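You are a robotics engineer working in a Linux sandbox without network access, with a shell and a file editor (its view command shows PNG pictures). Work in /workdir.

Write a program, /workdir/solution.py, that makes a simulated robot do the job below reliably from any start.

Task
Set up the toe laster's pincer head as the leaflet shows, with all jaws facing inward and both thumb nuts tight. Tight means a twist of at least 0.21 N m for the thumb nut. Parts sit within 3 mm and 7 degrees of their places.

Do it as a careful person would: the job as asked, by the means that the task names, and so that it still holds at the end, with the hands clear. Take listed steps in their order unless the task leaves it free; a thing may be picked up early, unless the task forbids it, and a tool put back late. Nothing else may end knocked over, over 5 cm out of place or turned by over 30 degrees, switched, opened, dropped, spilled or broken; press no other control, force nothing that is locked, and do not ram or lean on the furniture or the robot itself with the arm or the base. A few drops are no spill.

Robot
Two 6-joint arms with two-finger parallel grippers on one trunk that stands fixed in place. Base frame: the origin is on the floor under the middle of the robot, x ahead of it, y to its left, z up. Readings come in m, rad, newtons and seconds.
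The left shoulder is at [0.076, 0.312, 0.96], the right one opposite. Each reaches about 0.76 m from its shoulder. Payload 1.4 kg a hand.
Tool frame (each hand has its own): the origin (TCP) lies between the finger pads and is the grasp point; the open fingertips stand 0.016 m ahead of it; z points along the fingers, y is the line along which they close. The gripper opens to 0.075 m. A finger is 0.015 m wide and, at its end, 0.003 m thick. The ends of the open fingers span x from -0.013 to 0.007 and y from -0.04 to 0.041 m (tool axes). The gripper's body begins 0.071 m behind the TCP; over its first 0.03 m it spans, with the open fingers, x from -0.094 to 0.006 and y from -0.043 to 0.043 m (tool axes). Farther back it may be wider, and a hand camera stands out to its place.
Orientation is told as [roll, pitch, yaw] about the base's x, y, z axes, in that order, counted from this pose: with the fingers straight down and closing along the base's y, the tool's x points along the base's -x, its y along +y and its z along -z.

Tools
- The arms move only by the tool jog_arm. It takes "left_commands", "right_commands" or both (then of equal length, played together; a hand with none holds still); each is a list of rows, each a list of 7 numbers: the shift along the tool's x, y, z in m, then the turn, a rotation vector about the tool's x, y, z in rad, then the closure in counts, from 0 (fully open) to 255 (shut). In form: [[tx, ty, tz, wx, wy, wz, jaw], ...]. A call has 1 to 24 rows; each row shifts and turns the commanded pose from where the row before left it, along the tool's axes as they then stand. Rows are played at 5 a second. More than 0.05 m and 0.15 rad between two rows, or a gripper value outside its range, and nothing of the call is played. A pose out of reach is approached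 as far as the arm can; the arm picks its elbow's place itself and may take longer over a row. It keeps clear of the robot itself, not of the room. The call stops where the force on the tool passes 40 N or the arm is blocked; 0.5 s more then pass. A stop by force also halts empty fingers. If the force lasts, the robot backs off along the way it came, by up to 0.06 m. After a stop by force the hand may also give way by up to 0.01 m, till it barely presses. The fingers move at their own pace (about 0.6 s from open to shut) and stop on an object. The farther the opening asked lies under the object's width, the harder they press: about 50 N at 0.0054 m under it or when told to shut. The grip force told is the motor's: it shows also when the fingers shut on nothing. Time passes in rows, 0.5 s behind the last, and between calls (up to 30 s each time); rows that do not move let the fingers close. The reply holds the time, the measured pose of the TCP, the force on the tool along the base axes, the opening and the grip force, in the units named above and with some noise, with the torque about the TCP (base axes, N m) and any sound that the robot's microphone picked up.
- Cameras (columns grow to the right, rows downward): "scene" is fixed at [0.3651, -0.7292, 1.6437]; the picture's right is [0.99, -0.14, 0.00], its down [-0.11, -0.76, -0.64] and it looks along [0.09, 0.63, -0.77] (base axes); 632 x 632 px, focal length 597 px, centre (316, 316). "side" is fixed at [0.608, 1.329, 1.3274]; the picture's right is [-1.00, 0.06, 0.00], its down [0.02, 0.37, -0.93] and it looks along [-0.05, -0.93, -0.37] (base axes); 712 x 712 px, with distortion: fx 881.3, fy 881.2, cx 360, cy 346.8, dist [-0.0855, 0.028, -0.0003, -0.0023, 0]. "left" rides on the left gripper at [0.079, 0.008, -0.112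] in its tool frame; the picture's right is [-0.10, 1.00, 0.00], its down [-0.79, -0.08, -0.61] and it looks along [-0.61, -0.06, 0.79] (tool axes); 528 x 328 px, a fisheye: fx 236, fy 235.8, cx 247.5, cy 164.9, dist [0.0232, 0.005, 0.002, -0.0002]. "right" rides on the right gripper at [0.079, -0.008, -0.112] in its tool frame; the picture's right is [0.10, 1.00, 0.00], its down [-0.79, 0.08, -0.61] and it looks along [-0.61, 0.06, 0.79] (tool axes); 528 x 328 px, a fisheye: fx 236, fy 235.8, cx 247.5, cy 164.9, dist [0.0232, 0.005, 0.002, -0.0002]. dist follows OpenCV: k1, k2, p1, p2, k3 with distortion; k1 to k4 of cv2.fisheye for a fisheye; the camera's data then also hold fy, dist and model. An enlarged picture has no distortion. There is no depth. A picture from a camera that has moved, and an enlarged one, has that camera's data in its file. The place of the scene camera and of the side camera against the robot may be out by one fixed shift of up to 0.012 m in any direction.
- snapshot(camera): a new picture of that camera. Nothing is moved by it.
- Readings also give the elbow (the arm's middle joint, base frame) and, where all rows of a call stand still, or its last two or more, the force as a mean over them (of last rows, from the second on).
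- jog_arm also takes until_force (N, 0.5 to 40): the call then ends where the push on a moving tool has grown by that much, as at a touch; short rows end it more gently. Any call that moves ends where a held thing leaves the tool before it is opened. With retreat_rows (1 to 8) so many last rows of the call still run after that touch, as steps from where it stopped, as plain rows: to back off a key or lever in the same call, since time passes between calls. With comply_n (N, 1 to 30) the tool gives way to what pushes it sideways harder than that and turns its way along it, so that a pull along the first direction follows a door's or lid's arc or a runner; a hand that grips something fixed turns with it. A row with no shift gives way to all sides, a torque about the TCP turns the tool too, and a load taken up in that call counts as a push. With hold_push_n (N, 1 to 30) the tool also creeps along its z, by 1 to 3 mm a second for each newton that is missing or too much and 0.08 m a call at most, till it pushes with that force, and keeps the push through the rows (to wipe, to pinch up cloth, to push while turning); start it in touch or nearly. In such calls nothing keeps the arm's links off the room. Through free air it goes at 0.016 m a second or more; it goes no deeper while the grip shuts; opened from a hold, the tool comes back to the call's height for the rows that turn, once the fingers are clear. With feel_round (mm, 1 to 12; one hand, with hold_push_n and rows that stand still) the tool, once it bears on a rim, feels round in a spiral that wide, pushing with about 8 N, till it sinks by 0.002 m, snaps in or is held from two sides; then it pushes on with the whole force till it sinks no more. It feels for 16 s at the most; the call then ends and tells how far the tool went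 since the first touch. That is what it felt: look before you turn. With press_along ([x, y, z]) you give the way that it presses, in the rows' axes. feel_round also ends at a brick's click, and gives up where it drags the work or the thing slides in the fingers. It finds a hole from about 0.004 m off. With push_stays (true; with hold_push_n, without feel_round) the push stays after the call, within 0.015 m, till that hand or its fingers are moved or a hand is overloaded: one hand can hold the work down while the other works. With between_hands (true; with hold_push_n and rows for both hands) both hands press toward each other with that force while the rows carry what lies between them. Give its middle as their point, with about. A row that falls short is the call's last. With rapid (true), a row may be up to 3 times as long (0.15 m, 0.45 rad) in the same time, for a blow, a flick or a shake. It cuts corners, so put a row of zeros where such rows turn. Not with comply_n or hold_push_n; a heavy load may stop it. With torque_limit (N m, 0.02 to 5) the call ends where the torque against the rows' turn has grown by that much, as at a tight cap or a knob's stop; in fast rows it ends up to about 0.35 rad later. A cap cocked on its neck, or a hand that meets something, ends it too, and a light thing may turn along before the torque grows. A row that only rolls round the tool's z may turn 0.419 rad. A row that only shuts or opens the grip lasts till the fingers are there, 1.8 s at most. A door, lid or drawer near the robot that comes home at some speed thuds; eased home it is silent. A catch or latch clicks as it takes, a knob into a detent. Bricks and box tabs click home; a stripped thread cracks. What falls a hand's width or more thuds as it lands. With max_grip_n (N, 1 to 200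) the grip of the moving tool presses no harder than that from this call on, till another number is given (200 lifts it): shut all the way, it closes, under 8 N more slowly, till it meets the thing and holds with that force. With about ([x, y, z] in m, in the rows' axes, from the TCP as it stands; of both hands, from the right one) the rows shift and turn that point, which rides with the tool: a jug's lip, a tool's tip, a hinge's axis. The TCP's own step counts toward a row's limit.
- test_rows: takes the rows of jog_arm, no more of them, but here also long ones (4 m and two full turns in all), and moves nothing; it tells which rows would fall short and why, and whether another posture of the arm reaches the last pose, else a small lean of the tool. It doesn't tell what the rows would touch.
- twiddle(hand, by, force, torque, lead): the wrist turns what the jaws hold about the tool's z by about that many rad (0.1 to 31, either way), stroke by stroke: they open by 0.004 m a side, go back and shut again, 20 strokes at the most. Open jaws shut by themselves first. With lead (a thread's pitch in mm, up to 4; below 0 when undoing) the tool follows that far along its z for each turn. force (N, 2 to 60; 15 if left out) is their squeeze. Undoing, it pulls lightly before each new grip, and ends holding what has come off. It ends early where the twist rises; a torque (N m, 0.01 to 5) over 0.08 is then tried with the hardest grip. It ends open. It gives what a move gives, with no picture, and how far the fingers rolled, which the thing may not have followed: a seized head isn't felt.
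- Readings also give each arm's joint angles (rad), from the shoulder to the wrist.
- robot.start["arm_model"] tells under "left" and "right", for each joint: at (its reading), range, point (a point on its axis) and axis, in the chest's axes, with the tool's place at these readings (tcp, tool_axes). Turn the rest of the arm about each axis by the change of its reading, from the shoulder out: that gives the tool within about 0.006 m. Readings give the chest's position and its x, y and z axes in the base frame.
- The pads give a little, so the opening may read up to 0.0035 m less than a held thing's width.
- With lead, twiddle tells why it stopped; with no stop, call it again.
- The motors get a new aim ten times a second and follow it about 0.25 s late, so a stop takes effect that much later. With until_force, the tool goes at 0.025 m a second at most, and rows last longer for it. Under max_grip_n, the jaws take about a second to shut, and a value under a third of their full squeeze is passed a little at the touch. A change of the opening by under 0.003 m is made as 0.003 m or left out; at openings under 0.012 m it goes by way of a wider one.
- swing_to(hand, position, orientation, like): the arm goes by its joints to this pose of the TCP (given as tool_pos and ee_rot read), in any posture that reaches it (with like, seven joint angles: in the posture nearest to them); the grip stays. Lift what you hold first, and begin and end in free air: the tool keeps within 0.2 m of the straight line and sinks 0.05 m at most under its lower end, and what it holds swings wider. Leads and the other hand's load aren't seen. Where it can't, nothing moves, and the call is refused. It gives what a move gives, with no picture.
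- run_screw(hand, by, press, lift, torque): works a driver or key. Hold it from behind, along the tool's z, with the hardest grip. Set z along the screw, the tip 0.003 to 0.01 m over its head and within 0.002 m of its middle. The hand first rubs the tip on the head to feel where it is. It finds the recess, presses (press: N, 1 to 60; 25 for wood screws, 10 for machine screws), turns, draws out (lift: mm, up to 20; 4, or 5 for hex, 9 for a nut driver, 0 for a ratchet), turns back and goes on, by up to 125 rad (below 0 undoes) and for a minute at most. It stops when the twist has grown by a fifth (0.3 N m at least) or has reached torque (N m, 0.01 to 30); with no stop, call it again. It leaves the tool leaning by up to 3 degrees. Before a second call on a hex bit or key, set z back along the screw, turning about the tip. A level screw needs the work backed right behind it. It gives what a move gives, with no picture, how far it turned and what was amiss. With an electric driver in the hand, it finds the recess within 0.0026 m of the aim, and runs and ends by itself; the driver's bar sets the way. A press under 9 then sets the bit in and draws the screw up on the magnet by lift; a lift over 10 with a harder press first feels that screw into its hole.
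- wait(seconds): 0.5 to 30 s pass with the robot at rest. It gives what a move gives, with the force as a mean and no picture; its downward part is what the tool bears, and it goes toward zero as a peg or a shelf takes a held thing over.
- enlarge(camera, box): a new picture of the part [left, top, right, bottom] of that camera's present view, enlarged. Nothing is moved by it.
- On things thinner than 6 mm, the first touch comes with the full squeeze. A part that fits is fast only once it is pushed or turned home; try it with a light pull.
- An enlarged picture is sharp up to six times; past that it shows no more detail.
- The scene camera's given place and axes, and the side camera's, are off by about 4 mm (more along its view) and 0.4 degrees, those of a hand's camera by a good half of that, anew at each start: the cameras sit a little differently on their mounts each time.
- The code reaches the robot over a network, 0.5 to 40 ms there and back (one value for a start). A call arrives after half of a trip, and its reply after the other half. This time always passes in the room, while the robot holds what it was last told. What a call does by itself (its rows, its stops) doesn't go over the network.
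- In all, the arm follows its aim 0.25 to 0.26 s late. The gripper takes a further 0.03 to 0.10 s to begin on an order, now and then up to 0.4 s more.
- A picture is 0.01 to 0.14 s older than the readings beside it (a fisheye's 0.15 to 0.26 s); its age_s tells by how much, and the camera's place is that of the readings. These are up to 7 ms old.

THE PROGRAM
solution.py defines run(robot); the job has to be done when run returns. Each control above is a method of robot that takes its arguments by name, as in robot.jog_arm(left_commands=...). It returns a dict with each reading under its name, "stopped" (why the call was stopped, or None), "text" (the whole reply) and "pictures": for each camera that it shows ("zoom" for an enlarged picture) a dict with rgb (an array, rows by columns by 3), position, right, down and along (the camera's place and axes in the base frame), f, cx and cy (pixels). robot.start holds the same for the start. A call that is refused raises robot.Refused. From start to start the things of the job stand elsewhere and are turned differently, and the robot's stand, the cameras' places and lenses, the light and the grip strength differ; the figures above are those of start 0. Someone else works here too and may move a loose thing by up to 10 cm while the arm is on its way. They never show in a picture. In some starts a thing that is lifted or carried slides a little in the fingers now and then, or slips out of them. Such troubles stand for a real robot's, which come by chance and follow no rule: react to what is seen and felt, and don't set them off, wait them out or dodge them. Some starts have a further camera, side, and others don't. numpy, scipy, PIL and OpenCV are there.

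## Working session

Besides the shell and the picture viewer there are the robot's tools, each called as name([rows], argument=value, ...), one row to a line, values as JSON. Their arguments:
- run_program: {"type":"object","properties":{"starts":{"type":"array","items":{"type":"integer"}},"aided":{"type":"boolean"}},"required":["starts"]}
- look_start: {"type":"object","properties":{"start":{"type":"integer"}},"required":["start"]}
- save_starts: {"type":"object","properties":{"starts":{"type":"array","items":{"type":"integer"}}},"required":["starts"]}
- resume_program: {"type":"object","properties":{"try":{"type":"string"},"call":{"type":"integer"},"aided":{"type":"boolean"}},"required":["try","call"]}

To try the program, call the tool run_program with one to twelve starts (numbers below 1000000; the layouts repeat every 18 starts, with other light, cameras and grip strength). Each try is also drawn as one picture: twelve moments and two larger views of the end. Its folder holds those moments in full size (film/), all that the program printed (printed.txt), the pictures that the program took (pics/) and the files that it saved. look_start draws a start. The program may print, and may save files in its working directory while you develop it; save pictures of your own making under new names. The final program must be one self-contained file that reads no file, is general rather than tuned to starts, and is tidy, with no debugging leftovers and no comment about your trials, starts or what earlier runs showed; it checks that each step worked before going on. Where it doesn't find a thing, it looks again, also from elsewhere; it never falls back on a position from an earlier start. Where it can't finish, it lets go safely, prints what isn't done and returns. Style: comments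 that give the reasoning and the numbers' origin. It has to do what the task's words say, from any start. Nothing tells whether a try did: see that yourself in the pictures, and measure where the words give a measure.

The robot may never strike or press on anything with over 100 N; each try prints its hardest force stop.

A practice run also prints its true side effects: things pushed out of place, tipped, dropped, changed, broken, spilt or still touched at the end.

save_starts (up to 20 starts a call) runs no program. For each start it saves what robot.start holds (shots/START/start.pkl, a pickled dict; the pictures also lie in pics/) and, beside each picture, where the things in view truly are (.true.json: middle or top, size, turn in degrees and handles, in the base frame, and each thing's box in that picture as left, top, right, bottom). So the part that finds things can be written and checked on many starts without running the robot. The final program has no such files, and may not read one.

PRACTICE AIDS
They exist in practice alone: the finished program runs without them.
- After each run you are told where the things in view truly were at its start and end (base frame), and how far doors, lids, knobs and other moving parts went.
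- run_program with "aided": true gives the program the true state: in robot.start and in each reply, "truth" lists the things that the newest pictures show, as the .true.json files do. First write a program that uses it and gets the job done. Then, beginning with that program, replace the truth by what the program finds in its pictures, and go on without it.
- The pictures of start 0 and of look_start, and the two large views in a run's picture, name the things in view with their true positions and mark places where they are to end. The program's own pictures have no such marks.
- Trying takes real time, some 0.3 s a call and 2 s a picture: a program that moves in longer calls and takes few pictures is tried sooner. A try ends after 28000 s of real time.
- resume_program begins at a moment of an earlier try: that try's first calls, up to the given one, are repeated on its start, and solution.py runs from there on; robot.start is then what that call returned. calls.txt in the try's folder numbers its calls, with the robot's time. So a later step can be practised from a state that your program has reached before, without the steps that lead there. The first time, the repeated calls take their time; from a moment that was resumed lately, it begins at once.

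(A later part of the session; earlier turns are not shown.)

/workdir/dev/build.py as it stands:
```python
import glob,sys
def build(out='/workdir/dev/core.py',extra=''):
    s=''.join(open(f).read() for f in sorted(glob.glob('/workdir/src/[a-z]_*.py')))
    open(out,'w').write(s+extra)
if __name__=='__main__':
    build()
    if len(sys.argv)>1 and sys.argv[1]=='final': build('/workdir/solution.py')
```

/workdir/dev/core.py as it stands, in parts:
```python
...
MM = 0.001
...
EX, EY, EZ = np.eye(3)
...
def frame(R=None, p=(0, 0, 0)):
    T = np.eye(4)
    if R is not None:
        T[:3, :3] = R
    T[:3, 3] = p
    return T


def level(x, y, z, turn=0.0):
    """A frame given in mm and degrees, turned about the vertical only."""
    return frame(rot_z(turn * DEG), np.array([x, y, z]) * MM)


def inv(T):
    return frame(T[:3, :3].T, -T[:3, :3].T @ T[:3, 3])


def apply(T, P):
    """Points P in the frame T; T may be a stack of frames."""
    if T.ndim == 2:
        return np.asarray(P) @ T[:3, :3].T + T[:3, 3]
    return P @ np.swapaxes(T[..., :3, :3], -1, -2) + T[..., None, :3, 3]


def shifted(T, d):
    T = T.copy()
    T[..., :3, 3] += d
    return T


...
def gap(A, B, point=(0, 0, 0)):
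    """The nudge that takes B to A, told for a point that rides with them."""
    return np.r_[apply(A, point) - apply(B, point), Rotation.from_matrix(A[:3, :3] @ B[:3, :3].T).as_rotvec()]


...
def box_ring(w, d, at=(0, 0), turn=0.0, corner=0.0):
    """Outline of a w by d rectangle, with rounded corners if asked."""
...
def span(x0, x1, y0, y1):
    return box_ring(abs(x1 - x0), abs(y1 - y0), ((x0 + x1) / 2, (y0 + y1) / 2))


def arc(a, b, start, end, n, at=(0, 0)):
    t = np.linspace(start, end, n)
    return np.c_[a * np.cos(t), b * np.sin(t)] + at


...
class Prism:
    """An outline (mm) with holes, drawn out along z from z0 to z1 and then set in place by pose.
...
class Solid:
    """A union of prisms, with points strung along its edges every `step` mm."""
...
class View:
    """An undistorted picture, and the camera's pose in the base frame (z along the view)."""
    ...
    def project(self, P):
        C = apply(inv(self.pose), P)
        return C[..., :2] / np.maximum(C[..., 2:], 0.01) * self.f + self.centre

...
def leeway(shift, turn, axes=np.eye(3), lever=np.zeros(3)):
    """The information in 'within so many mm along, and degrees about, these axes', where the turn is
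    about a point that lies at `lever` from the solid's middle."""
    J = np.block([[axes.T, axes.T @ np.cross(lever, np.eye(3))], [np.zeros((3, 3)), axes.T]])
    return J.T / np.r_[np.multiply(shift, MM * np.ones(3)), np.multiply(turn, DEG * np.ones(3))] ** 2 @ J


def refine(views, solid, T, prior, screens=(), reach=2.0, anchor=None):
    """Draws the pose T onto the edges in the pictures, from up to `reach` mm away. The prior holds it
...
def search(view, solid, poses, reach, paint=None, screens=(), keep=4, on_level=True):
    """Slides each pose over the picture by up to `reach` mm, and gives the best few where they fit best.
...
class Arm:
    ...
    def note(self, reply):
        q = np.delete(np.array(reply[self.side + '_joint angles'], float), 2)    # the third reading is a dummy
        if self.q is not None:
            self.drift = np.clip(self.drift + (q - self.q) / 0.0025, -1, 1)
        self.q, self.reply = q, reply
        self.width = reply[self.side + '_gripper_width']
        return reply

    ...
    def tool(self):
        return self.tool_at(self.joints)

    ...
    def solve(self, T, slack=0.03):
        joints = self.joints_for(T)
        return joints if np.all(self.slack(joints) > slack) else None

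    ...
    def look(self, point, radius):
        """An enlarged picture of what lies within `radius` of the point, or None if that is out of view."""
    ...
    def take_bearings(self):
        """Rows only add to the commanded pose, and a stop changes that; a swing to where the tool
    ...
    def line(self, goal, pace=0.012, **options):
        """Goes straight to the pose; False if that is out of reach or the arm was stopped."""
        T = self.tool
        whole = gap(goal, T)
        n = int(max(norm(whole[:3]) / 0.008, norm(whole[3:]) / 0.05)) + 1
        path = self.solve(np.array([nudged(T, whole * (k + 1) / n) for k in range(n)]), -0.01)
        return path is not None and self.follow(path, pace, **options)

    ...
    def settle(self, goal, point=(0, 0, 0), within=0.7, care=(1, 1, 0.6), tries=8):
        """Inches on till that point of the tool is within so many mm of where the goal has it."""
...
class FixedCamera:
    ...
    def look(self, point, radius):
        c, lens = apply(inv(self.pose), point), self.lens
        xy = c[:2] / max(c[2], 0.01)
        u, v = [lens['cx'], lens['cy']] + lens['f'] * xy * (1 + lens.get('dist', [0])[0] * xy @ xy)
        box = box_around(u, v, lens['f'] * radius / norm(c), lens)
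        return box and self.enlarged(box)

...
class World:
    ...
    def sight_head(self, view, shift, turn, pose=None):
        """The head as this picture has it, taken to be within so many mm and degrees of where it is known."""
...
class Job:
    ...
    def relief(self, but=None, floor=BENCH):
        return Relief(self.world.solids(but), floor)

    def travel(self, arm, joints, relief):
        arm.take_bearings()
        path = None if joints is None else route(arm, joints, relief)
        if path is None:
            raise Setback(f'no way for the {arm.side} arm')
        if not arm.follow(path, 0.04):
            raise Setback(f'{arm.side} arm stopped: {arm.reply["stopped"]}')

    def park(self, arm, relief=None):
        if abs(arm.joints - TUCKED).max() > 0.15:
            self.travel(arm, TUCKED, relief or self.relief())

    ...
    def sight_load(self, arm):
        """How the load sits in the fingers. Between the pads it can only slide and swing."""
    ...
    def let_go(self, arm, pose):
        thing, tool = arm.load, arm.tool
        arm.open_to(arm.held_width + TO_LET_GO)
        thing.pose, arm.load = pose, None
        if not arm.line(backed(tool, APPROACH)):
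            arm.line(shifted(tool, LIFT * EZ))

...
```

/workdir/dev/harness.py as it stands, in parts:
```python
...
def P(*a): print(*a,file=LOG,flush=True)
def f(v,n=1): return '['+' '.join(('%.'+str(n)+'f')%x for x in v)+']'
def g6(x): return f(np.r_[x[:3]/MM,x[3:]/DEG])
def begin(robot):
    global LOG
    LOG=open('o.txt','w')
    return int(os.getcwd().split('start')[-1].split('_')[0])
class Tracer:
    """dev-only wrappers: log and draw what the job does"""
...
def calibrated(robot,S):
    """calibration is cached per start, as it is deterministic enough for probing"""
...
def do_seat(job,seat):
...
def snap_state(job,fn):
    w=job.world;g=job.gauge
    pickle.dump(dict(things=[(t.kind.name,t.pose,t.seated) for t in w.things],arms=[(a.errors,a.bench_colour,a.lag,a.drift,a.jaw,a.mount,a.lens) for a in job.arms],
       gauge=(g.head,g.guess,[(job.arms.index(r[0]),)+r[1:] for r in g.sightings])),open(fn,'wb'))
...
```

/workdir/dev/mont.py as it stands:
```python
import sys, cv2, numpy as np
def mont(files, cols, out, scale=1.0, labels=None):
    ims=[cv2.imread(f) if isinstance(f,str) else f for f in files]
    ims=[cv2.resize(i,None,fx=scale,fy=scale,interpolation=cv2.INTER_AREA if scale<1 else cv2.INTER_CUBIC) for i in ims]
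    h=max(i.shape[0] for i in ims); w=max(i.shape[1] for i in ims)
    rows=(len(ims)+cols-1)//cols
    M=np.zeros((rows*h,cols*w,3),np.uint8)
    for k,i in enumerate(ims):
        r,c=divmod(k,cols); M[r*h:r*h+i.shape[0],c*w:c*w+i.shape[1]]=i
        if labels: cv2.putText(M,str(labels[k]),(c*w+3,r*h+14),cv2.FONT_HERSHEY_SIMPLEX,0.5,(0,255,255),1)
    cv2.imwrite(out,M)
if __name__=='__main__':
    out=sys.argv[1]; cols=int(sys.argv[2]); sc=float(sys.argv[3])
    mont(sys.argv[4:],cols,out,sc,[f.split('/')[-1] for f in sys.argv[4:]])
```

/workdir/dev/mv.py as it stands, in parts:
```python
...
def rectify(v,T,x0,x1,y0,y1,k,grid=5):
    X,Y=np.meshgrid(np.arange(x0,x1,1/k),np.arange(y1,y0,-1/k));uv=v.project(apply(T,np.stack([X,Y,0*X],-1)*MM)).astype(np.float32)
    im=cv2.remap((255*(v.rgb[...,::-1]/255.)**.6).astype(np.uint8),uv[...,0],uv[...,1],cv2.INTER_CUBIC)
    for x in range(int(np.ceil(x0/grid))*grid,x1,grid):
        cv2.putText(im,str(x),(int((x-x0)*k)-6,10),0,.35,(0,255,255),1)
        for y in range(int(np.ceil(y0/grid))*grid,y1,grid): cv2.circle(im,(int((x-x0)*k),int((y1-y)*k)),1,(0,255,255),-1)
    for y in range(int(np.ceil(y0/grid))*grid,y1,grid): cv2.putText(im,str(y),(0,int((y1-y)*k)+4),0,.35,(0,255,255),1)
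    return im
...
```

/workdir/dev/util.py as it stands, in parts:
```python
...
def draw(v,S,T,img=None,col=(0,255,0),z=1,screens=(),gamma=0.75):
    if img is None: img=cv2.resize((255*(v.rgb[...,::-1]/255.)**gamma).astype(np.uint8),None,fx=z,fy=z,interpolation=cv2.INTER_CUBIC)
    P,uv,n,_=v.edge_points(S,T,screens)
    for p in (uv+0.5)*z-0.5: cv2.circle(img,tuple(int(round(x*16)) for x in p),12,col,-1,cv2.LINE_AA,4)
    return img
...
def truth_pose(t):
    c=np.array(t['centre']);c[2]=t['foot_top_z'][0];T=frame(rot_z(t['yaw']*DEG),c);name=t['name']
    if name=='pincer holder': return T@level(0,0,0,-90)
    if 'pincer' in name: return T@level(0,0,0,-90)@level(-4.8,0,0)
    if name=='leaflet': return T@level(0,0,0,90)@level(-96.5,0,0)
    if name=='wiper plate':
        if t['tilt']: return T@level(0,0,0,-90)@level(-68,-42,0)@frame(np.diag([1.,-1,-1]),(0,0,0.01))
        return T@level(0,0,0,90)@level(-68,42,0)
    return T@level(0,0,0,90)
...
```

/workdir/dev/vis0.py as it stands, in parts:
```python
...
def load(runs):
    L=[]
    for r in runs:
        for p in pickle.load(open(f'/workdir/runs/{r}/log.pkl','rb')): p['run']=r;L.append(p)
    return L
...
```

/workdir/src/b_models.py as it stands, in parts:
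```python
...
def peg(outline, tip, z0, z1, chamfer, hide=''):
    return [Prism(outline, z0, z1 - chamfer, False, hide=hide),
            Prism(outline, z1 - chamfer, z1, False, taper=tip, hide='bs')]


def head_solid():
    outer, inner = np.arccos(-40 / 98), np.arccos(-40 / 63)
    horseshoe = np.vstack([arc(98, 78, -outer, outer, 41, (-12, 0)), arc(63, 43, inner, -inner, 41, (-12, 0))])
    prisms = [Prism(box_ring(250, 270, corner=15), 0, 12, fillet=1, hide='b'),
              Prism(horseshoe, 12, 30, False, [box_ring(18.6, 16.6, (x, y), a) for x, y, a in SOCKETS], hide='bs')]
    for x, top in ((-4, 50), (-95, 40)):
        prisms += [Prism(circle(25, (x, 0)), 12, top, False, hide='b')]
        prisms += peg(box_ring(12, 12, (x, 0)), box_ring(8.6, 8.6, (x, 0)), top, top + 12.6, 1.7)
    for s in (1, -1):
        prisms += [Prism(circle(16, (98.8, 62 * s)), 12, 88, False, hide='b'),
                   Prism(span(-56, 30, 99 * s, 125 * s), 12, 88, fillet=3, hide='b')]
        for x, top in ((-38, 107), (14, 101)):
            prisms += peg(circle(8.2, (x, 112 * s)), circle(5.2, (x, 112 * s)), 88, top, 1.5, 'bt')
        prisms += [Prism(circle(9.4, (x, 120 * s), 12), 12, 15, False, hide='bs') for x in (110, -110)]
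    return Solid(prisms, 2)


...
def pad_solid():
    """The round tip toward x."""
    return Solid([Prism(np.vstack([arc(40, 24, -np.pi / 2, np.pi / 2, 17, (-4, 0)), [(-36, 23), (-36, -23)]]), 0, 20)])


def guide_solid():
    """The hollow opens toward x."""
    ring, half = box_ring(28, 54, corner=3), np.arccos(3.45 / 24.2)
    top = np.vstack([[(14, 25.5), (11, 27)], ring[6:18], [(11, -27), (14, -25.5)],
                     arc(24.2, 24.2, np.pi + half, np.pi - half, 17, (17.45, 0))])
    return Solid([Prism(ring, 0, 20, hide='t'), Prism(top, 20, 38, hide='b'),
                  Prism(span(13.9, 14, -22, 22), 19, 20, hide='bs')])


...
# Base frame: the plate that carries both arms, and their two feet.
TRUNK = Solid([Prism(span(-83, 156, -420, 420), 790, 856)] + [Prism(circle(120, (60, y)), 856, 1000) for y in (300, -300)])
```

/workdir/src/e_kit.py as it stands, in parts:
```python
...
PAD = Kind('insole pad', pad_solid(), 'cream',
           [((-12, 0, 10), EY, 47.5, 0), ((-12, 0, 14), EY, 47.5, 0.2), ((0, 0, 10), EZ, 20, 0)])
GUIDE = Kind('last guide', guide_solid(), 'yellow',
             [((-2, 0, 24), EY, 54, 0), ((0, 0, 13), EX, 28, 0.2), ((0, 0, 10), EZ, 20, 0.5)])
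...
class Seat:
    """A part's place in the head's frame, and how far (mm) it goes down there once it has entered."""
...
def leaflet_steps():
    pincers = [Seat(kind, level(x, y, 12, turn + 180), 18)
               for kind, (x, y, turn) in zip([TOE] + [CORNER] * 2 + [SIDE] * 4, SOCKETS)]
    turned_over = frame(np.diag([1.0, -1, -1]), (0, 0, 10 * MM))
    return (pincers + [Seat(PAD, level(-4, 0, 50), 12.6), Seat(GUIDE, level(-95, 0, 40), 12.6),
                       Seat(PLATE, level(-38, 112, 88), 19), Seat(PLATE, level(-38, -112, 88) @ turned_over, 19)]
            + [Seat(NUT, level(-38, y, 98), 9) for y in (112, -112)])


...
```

View /workdir/view/a.png

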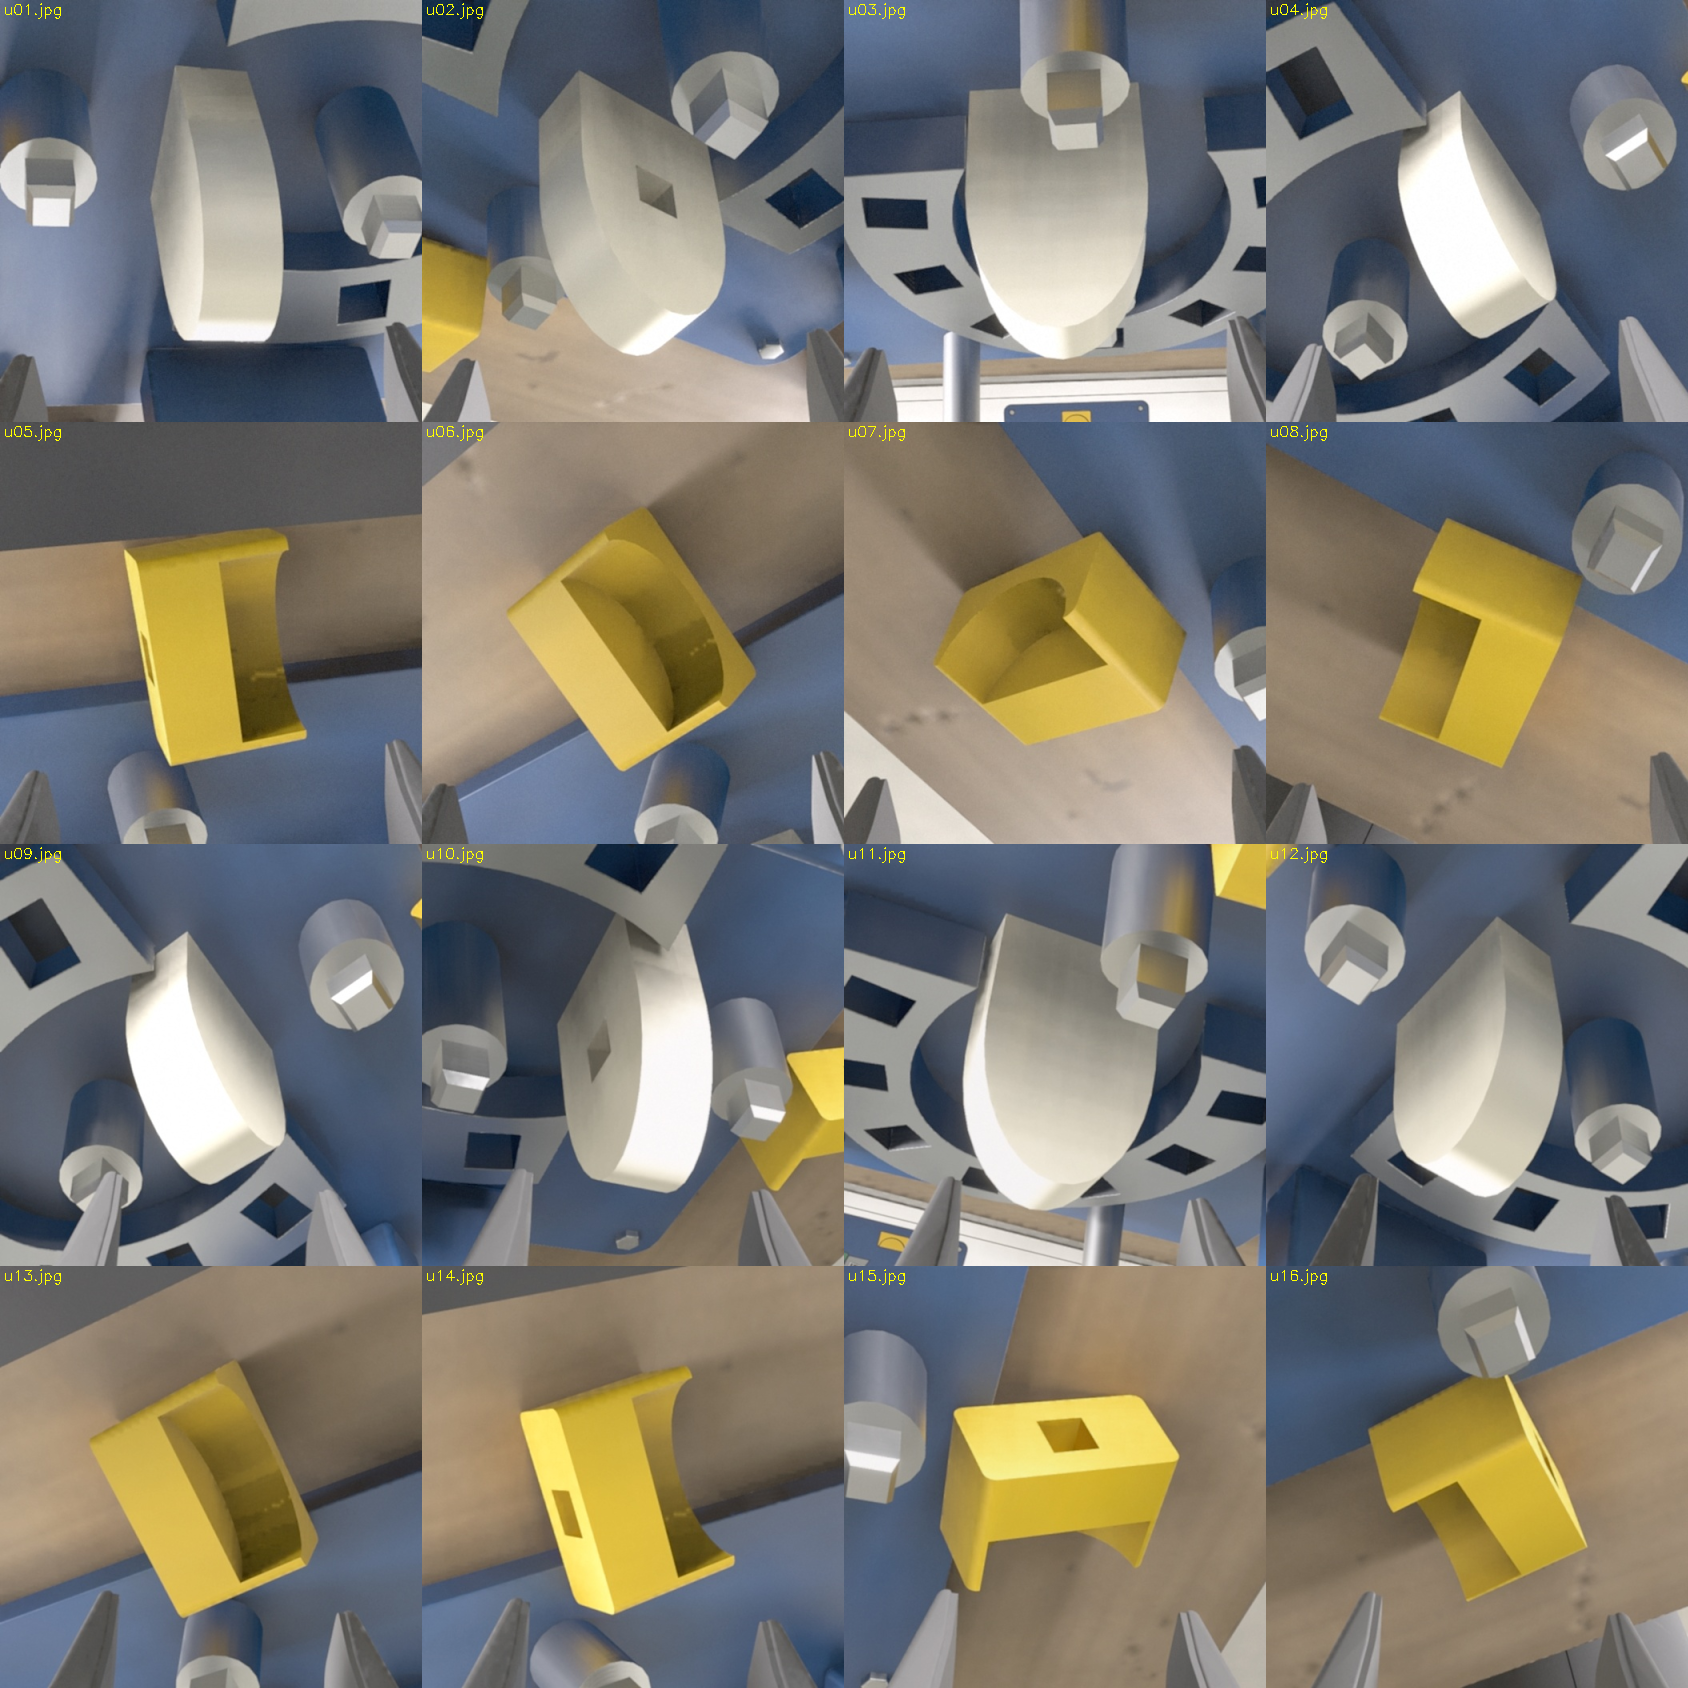

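```bash
cd /workdir/dev; export OMP_NUM_THREADS=1 OPENBLAS_NUM_THREADS=1; cat > t.py <<'E'
from mv import *
D=pickle.load(open('../runs/019_start5/under.pkl','rb'));V=[View(dict(rgb=r,f=f_,cx=c[0]+.5,cy=c[1]+.5),p) for n,p,r,f_,c in D]
out=[]
for kind,idx,mid,show in ((PAD,[0,1,2,3,8,9,10,11],(.339,-.051,.788),[1,9]),(GUIDE,[4,5,6,7,12,13,14,15],(.244,-.024,.761),[13,14])):
    vs=[V[i] for i in idx];best=None
    poses=[]
    for rest in kind.rests:
        for a in range(0,360,10):
            T=level(0,0,0,a)@rest;poses.append(shifted(T,np.array(mid)-apply(T,kind.solid.middle)))
    c=[]
    for v in vs[:3]:
        for T in search(v,kind.solid,poses,10,None,(),4):
            fit=refine(vs,kind.solid,T,leeway(10,10),(),5);c.append(fit)
    fit=max(c,key=lambda f:f.match);print(fit.match);T=fit.pose
    for i in show:
        Ti=refine([V[i]],kind.solid,T,leeway(2,.3),(),2).pose;print(g6(gap(Ti,T)))
        out.append(rectify(V[i],Ti,-40,40,-30,30,9,2 if 0 else 5))
    print(T)
mont(out,2,'../view/a.png')
E
python3 t.py
```

```text
0.4357786855304513
[0.3 0.5 -0.1 -0.1 0.0 0.1]
[0.3 -1.1 0.9 -0.1 0.1 0.2]
[[-0.    -0.033  0.999  0.329]
 [-0.007 -0.999 -0.033 -0.051]
 [ 1.    -0.007  0.     0.788]
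 [ 0.     0.     0.     1.   ]]
0.4035997536944258
[-0.2 -0.4 0.8 -0.1 -0.0 -0.0]
[1.2 0.7 1.6 -0.1 -0.0 -0.0]
[[ 0.304  0.948  0.093  0.242]
 [ 0.033  0.087 -0.996 -0.006]
 [-0.952  0.306 -0.005  0.76 ]
 [ 0.     0.     0.     1.   ]]
```

View /workdir/view/a.png

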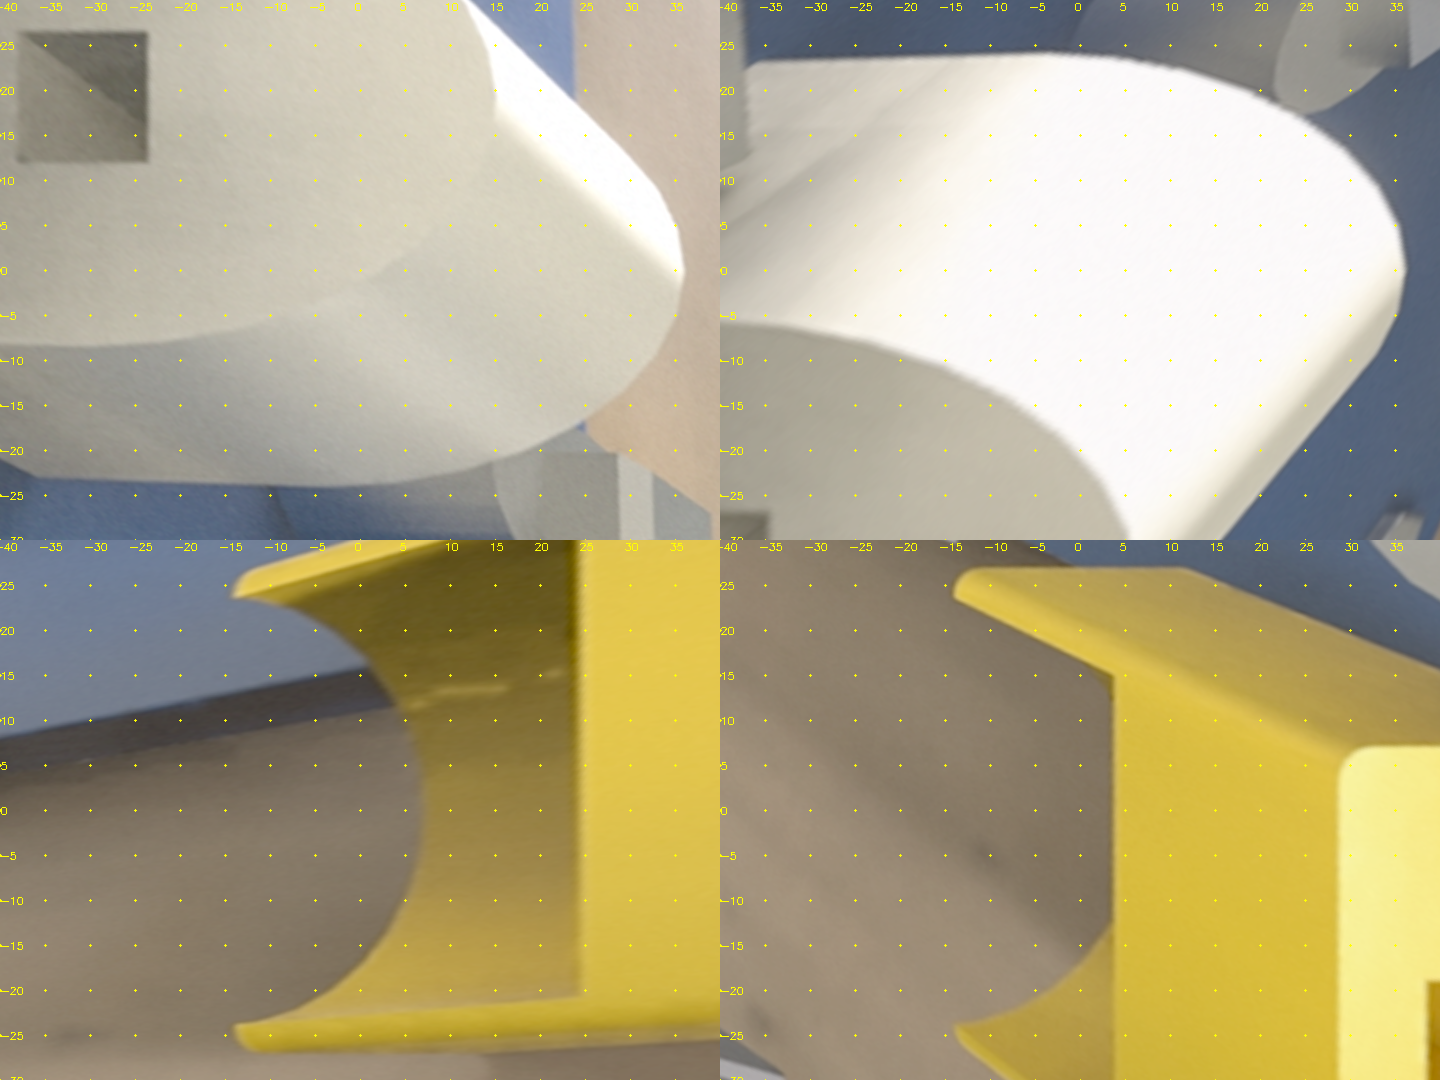

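```bash
cd /workdir/dev; export OMP_NUM_THREADS=1 OPENBLAS_NUM_THREADS=1; cat > t.py <<'E'
from mv import *
D=pickle.load(open('../runs/019_start5/under.pkl','rb'));V=[View(dict(rgb=r,f=f_,cx=c[0]+.5,cy=c[1]+.5),p) for n,p,r,f_,c in D]
out=[]
def orth(M): u,_,v=np.linalg.svd(M[:3,:3]);return frame(u@v,M[:3,3])
Tp=orth(np.array([[0,-.033,.999,.329],[-.007,-.999,-.033,-.051],[1,-.007,0,.788]]))@frame(np.diag([1.,-1,-1]),(0,0,.02))
Tg=orth(np.array([[.304,.948,.093,.242],[.033,.087,-.996,-.006],[-.952,.306,-.005,.76]]))@frame(np.diag([-1.,1,-1]),(0,0,.038))
for kind,idx,T,show in ((PAD,[0,1,2,3,8,9,10,11],Tp,[1,9]),(GUIDE,[4,5,6,7,12,13,14,15],Tg,[13,14])):
    vs=[V[i] for i in idx]
    fit=refine(vs,kind.solid,T,leeway(10,10),(),3);print(fit.match);T=fit.pose
    for i in show:
        ft=refine([V[i]],kind.solid,T,leeway(2,.3),(),2);Ti=ft.pose;print(ft.match,g6(gap(Ti,T)))
        out.append(rectify(V[i],Ti,-40,40,-30,30,9,5))
mont(out,2,'../view/a.png')
E
python3 t.py
```

```text
0.44346574602512845
0.846976544775287 [0.3 0.5 -0.0 -0.1 0.0 0.2]
0.8536652230973505 [0.3 -1.0 0.8 -0.1 0.1 0.2]
0.3894071577808579
0.7343200371769131 [-0.5 -1.0 0.4 0.2 0.5 -0.9]
0.7611121957937124 [0.9 0.4 0.8 0.4 0.5 -0.8]
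```

View /workdir/view/a.png

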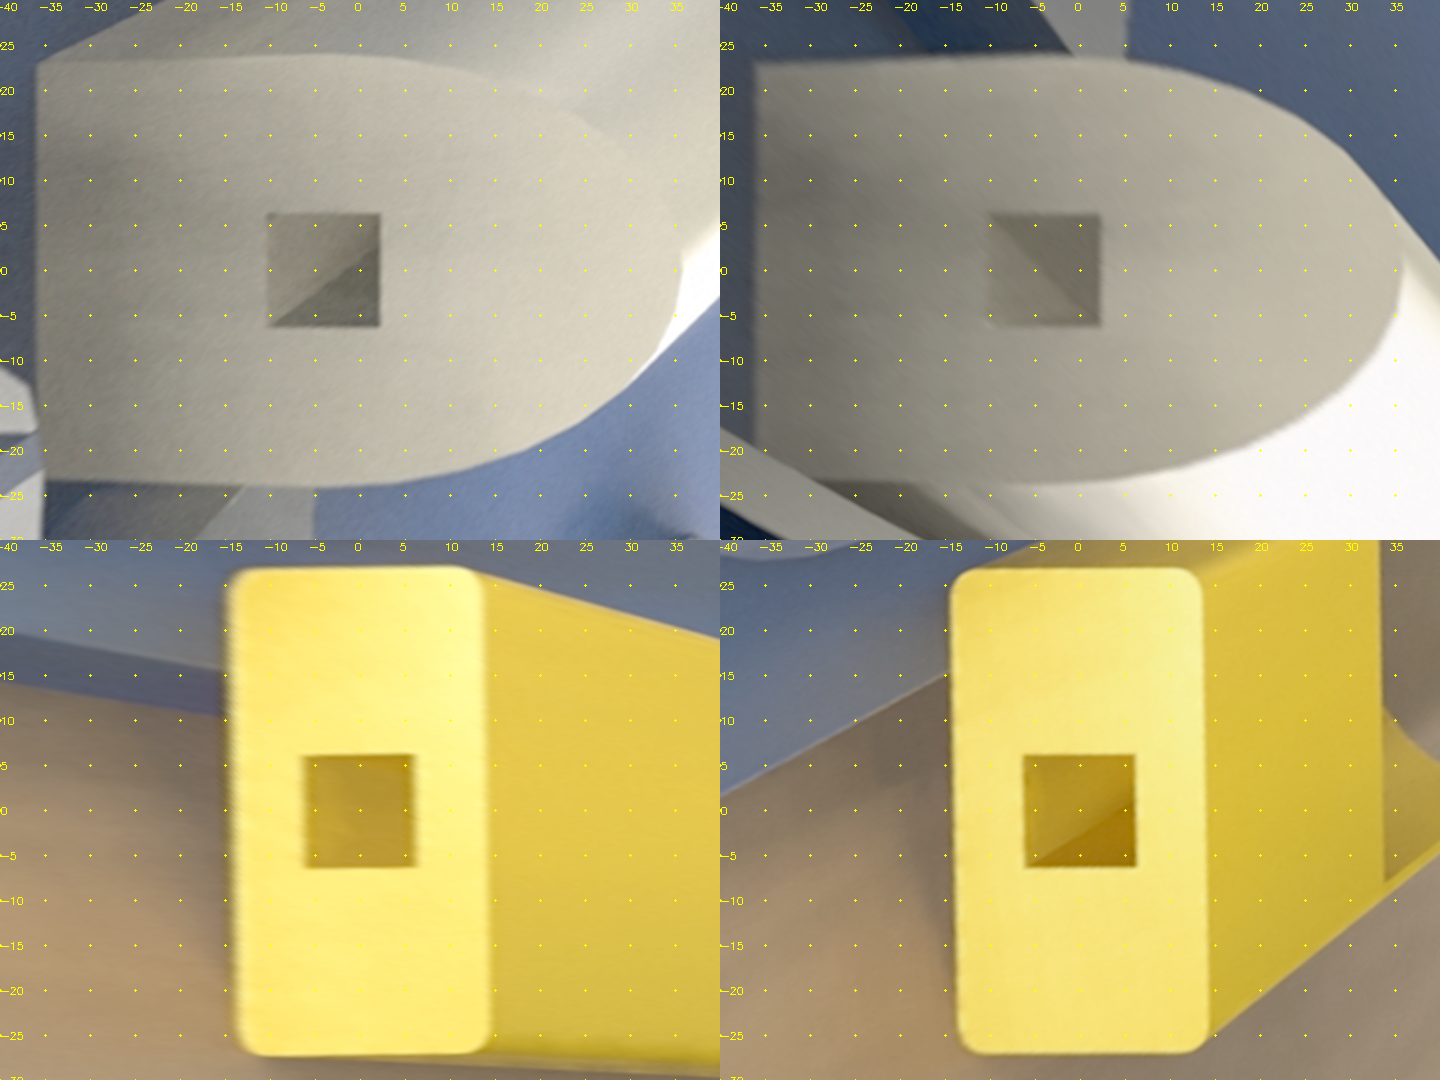

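```bash
cd /workdir/dev; export OMP_NUM_THREADS=1 OPENBLAS_NUM_THREADS=1; cat > t.py <<'E'
from mv import *
D=pickle.load(open('../runs/019_start5/under.pkl','rb'));V=[View(dict(rgb=r,f=f_,cx=c[0]+.5,cy=c[1]+.5),p) for n,p,r,f_,c in D]
H=pickle.load(open('cal/5.pkl','rb'))[0]
out=[]
for i in (0,1,3,8,9,11):
    v=V[i];ft=refine([v],HEAD.solid,H,leeway(2,.3),(),3);print(ft.match,g6(gap(ft.pose,H)))
    for x,top in ((-4,62.6),(-95,52.6)):
        uv=v.project(apply(ft.pose,np.array([x,0,top-8])*MM)).astype(int);r=70
        img=draw(v,HEAD.solid,ft.pose,z=3);img=cv2.copyMakeBorder(img,400,400,400,400,0)
        out.append(img[400+3*(uv[1]-r):400+3*(uv[1]+r),400+3*(uv[0]-r):400+3*(uv[0]+r)])
mont(out,4,'../view/a.png')
E
python3 t.py; cd ../runs/018_start5; python3 ../../dev/mont.py ../../view/b.png 3 1 v014.jpg v016.jpg v015.jpg
```

```text
0.639024330222677 [-0.0 0.7 -0.1 0.0 0.1 -0.0]
0.6264997688843914 [-0.1 1.3 -0.8 0.1 0.1 0.1]
0.8124087100013653 [-0.9 0.3 -0.2 -0.1 0.2 0.0]
0.7663658016825261 [0.3 0.3 -0.5 0.0 -0.1 0.1]
0.6826670475805339 [-0.1 -0.2 0.2 -0.0 0.1 0.1]
0.7249835533962942 [-0.8 -0.1 0.3 0.1 0.0 -0.0]
```

View /workdir/view/a.png

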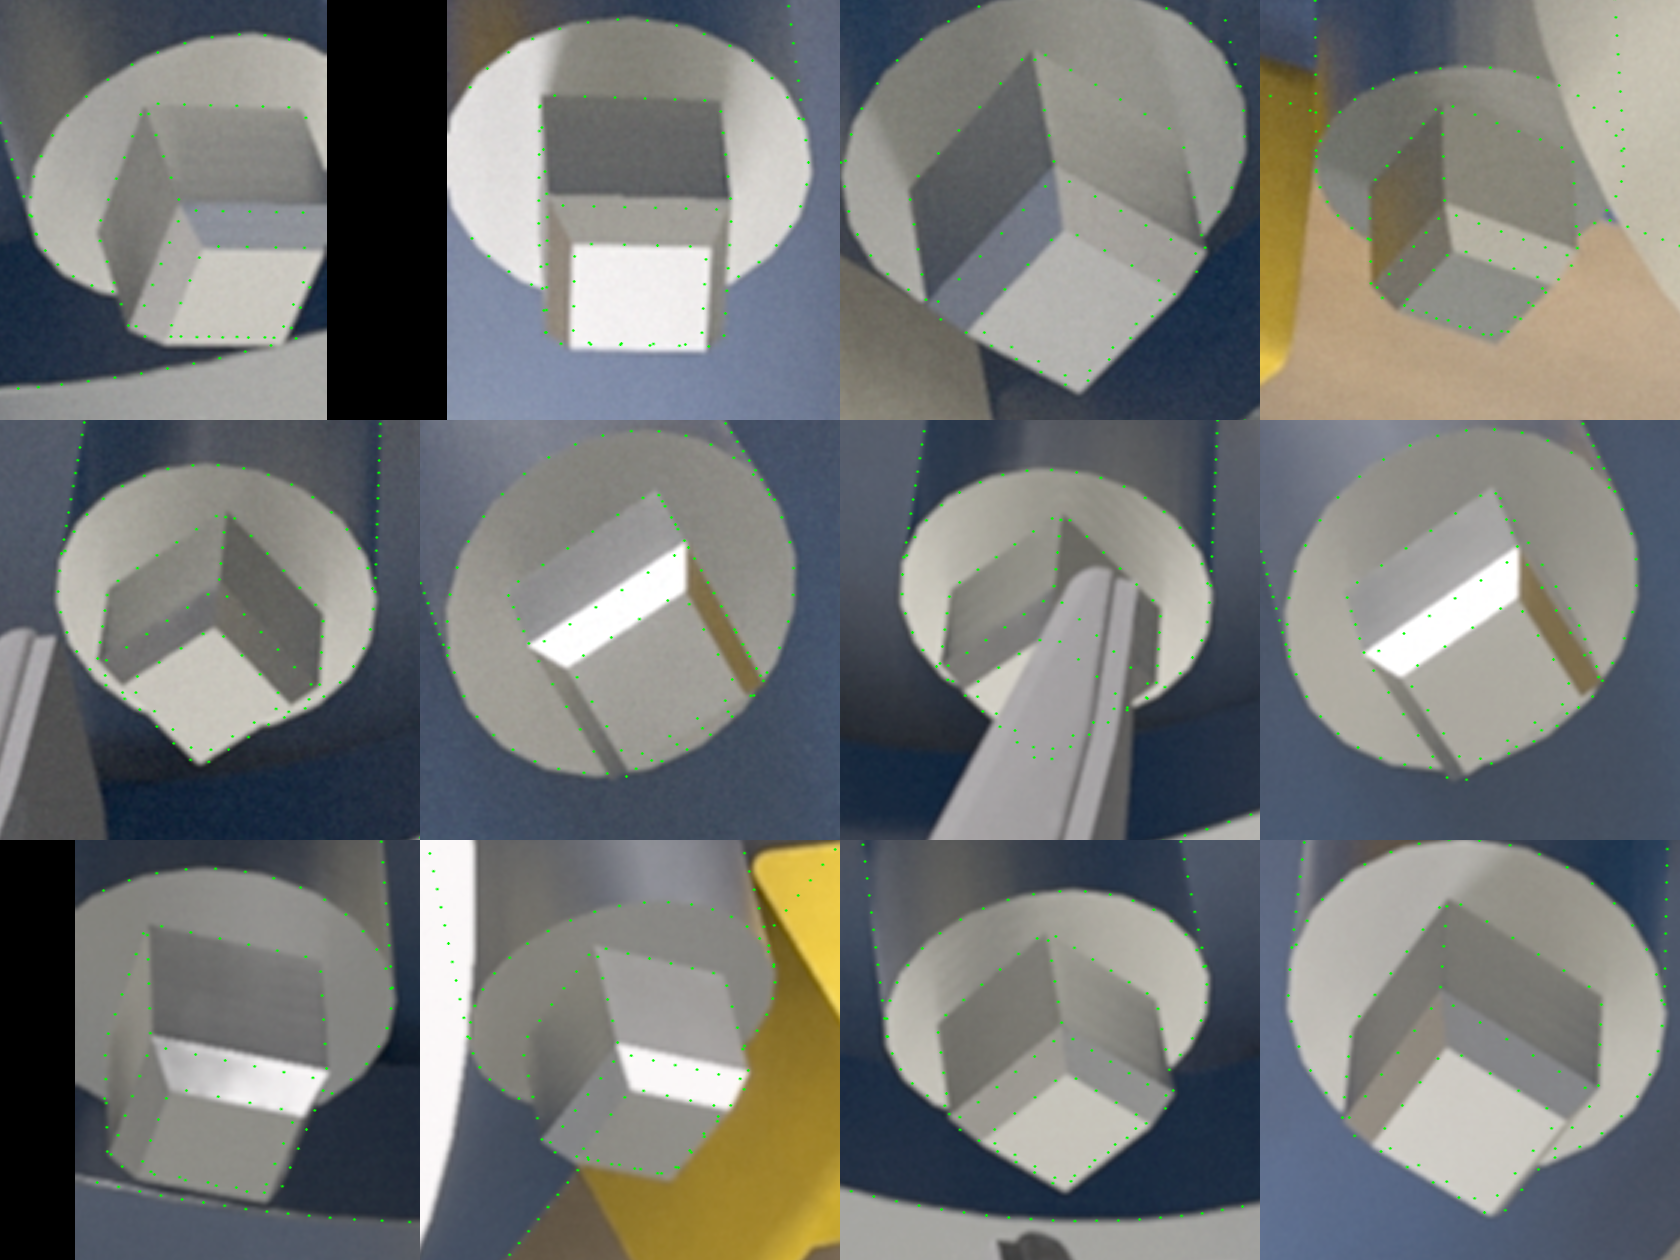

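View /workdir/view/b.png

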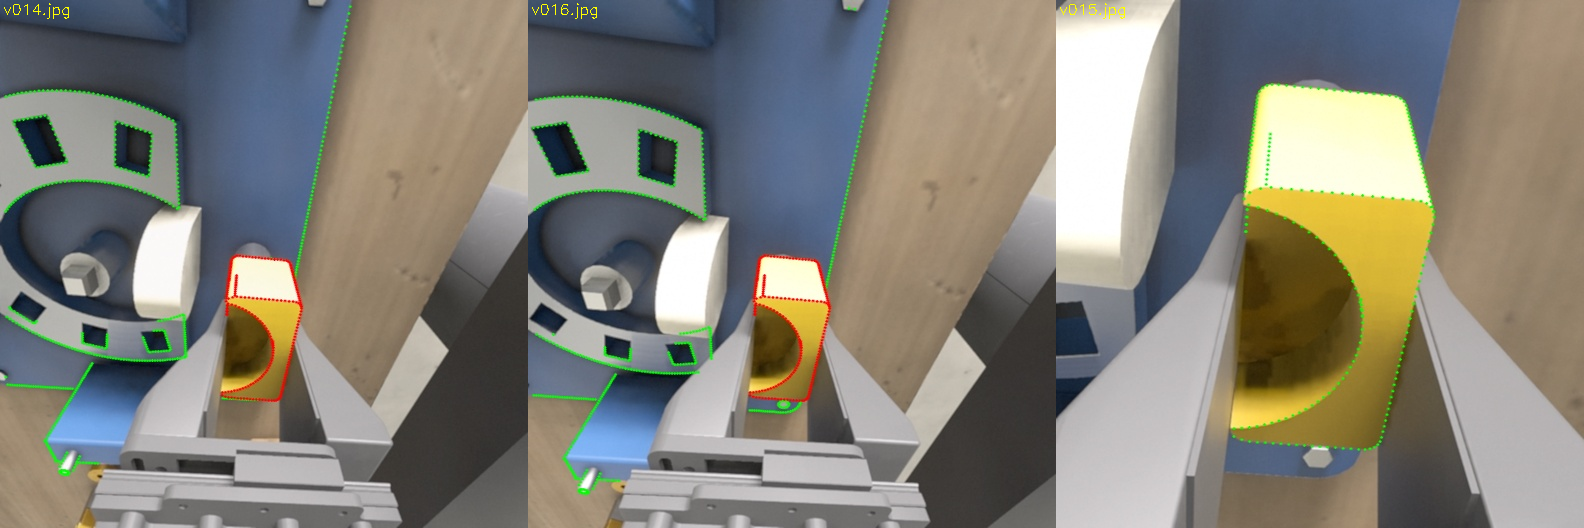

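```bash
cd /workdir/dev; python3 - <<'E'
import re
p='../src/b_models.py';s=open(p).read()
s=s.replace("peg(box_ring(12, 12, (x, 0)), box_ring(8.6, 8.6, (x, 0)), top, top + 12.6, 1.7)","peg(box_ring(12, 12, (x, 0)), box_ring(8.8, 8.8, (x, 0)), top, top + 13, 2.8)")
s=s.replace('''    """The round tip toward x."""
    return Solid([Prism(np.vstack([arc(40, 24, -np.pi / 2, np.pi / 2, 17, (-4, 0)), [(-36, 23), (-36, -23)]]), 0, 20)])''','''    """Origin at the mouth of its square socket, the round tip toward x."""
    outline = np.vstack([arc(40, 24, -np.pi / 2, np.pi / 2, 17), [(-32, 23), (-32, -23)]])
    return Solid([Prism(outline, 0, 14, holes=[box_ring(12.6, 12.6)], hide='t'), Prism(outline, 14, 20, hide='b')])''')
s=s.replace('''    """The hollow opens toward x."""''','''    """Origin at the mouth of its square socket; the hollow opens toward x."""''')
s=s.replace("Prism(ring, 0, 20, hide='t'), Prism(top","Prism(ring, 0, 19, holes=[box_ring(12.6, 12.6)], hide='t'), Prism(ring, 19, 20, hide='bt'), Prism(top")
s=s.replace("[Prism(span(-83, 156, -420, 420), 790, 856)]","[Prism(span(-83, 166, -420, 420), 790, 860)]").replace("(60, y)), 856","(60, y)), 860")
open(p,'w').write(s)
p='../src/e_kit.py';s=open(p).read()
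s=s.replace("[((-12, 0, 10), EY, 47.5, 0), ((-12, 0, 14), EY, 47.5, 0.2), ((0, 0, 10), EZ, 20, 0)]","[((-8, 0, 10), EY, 47.5, 0), ((-8, 0, 14), EY, 47.5, 0.2), ((14, 0, 10), EZ, 20, 0)]")
s=s.replace("50), 12.6), Seat(GUIDE, level(-95, 0, 40), 12.6)","50), 13), Seat(GUIDE, level(-95, 0, 40), 13)")
open(p,'w').write(s)
s=open('util.py').read()
s=s.replace("    if name=='wiper plate':","    if name=='insole pad': return T@level(0,0,0,90)@level(-4,0,0)\n    if name=='wiper plate':")
open('util.py','w').write(s)
E
python3 build.py
cat > ../solution.py <<'E'
import sys
sys.path.insert(0,'/workdir/dev')
from harness import *
def run(robot):
    S=begin(robot);job=calibrated(robot,S);w=job.world;tr=Tracer(job)
    def insert(move,seat):
        arm=move.arm;place=inv(w.head.pose)@move.end
        over=lambda head,h:shifted(head@place,(seat.depth+h)*EZ)@inv(arm.grip)
        head=w.head.pose
        job.travel(arm,arm.solve(over(head,12*MM),0),job.relief())
        for off in ((3,0),(0,3),(-3,-1),(1,-3),(0,0)):
            arm.take_bearings()
            job.sight_load(arm);head=w.sight_head(arm.look(apply(arm.tool,(0.01,0,0.05)),0.13),1.5,0.3).pose
            g=shifted(over(head,2*MM),np.r_[off,0]*MM);arm.line(g);arm.settle(g,arm.grip[:3,3],within=1.0)
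            t0=arm.reply['time']
            r=arm.note(robot.jog_arm(**{arm.side+'_commands':[[0]*6+[arm.jaw]]*8},hold_push_n=8,feel_round=4,press_along=(arm.tool[:3,:3].T@-EZ).tolist()))
            P(off,'dt %.1f'%(r['time']-t0),g6(gap(over(head,-seat.depth),arm.tool,arm.grip[:3,3])),r['stopped'],f(r[arm.side+'_force']),[l for l in r['text'].split('\n') if not l.startswith(('left_','right_','chest','time'))])
            arm.aim,arm.lost=arm.q.copy(),True
            if off!=(0,0): arm.line(shifted(arm.tool,(over(head,8*MM)[2,3]-arm.tool[2,3])*EZ))
        job.let_go(arm,move.end)
    job.insert=insert
    for k in (8,7,0,10):
        try: do_seat(job,leaflet_steps()[k])
        except Exception as e: P(traceback.format_exc());break
        snap_state(job,f's{k}.pkl');P('T',job.arms[0].reply['time'],job.arms[1].reply['time'])
    for a in job.arms: job.park(a)
E
```

```text
(no output)
```

run_program(starts=[5], aided=true)

```text
start 5: the program ran to its end; ended at 610 s after 262 calls; force stops 0; side effects: none; picture: runs/020_start5/film.png
truly, at the start (base frame, m): toe pincer middle [0.309, -0.224, 0.777], turned -58.0 degrees; corner pincer middle [0.465, 0.298, 0.777], turned 146.0 degrees; corner pincer middle [0.36, -0.437, 0.777], turned 40.0 degrees; side pincer middle [0.221, 0.323, 0.783], turned -85.0 degrees; side pincer middle [0.27, -0.263, 0.783], turned -89.0 degrees; side pincer middle [0.23, 0.232, 0.783], turned -85.0 degrees; side pincer middle [0.234, 0.186, 0.783], turned -85.0 degrees; insole pad middle [0.428, 0.17, 0.75], turned 79.0 degrees; last guide middle [0.232, -0.483, 0.759], turned 79.0 degrees; wiper plate middle [0.365, 0.365, 0.745], turned 173.0 degrees; wiper plate middle [0.506, -0.315, 0.745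], turned 96.0 degrees; thumb nut middle [0.443, 0.232, 0.748], turned -90.0 degrees; thumb nut middle [0.201, -0.33, 0.748], turned 71.0 degrees; pincer holder middle [0.232, 0.255, 0.75], turned -85.0 degrees; pincer holder middle [0.276, -0.318, 0.75], turned -89.0 degrees; leaflet middle [0.66, 0.028, 0.873], turned -93.0 degrees
truly, at the end (base frame, m): toe pincer middle [0.449, -0.05, 0.789], turned -91.0 degrees; corner pincer middle [0.465, 0.298, 0.777], turned 146.0 degrees; corner pincer middle [0.36, -0.437, 0.777], turned 40.0 degrees; side pincer middle [0.221, 0.323, 0.783], turned -85.0 degrees; side pincer middle [0.27, -0.264, 0.783], turned -89.0 degrees; side pincer middle [0.23, 0.232, 0.783], turned -85.0 degrees; side pincer middle [0.234, 0.186, 0.783], turned -85.0 degrees; insole pad middle [0.385, -0.05, 0.8], turned -90.0 degrees; last guide middle [0.29, -0.05, 0.799], turned -90.0 degrees; wiper plate middle [0.365, 0.365, 0.745], turned 173.0 degrees; wiper plate middle [0.416, -0.121, 0.833], turned 89.0 degrees; thumb nut middle [0.443, 0.232, 0.748], turned -90.0 degrees; thumb nut middle [0.201, -0.33, 0.748], turned 71.0 degrees; pincer holder middle [0.276, -0.318, 0.75], turned -89.0 degrees; pincer holder middle [0.232, 0.255, 0.75], turned -85.0 degrees
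```

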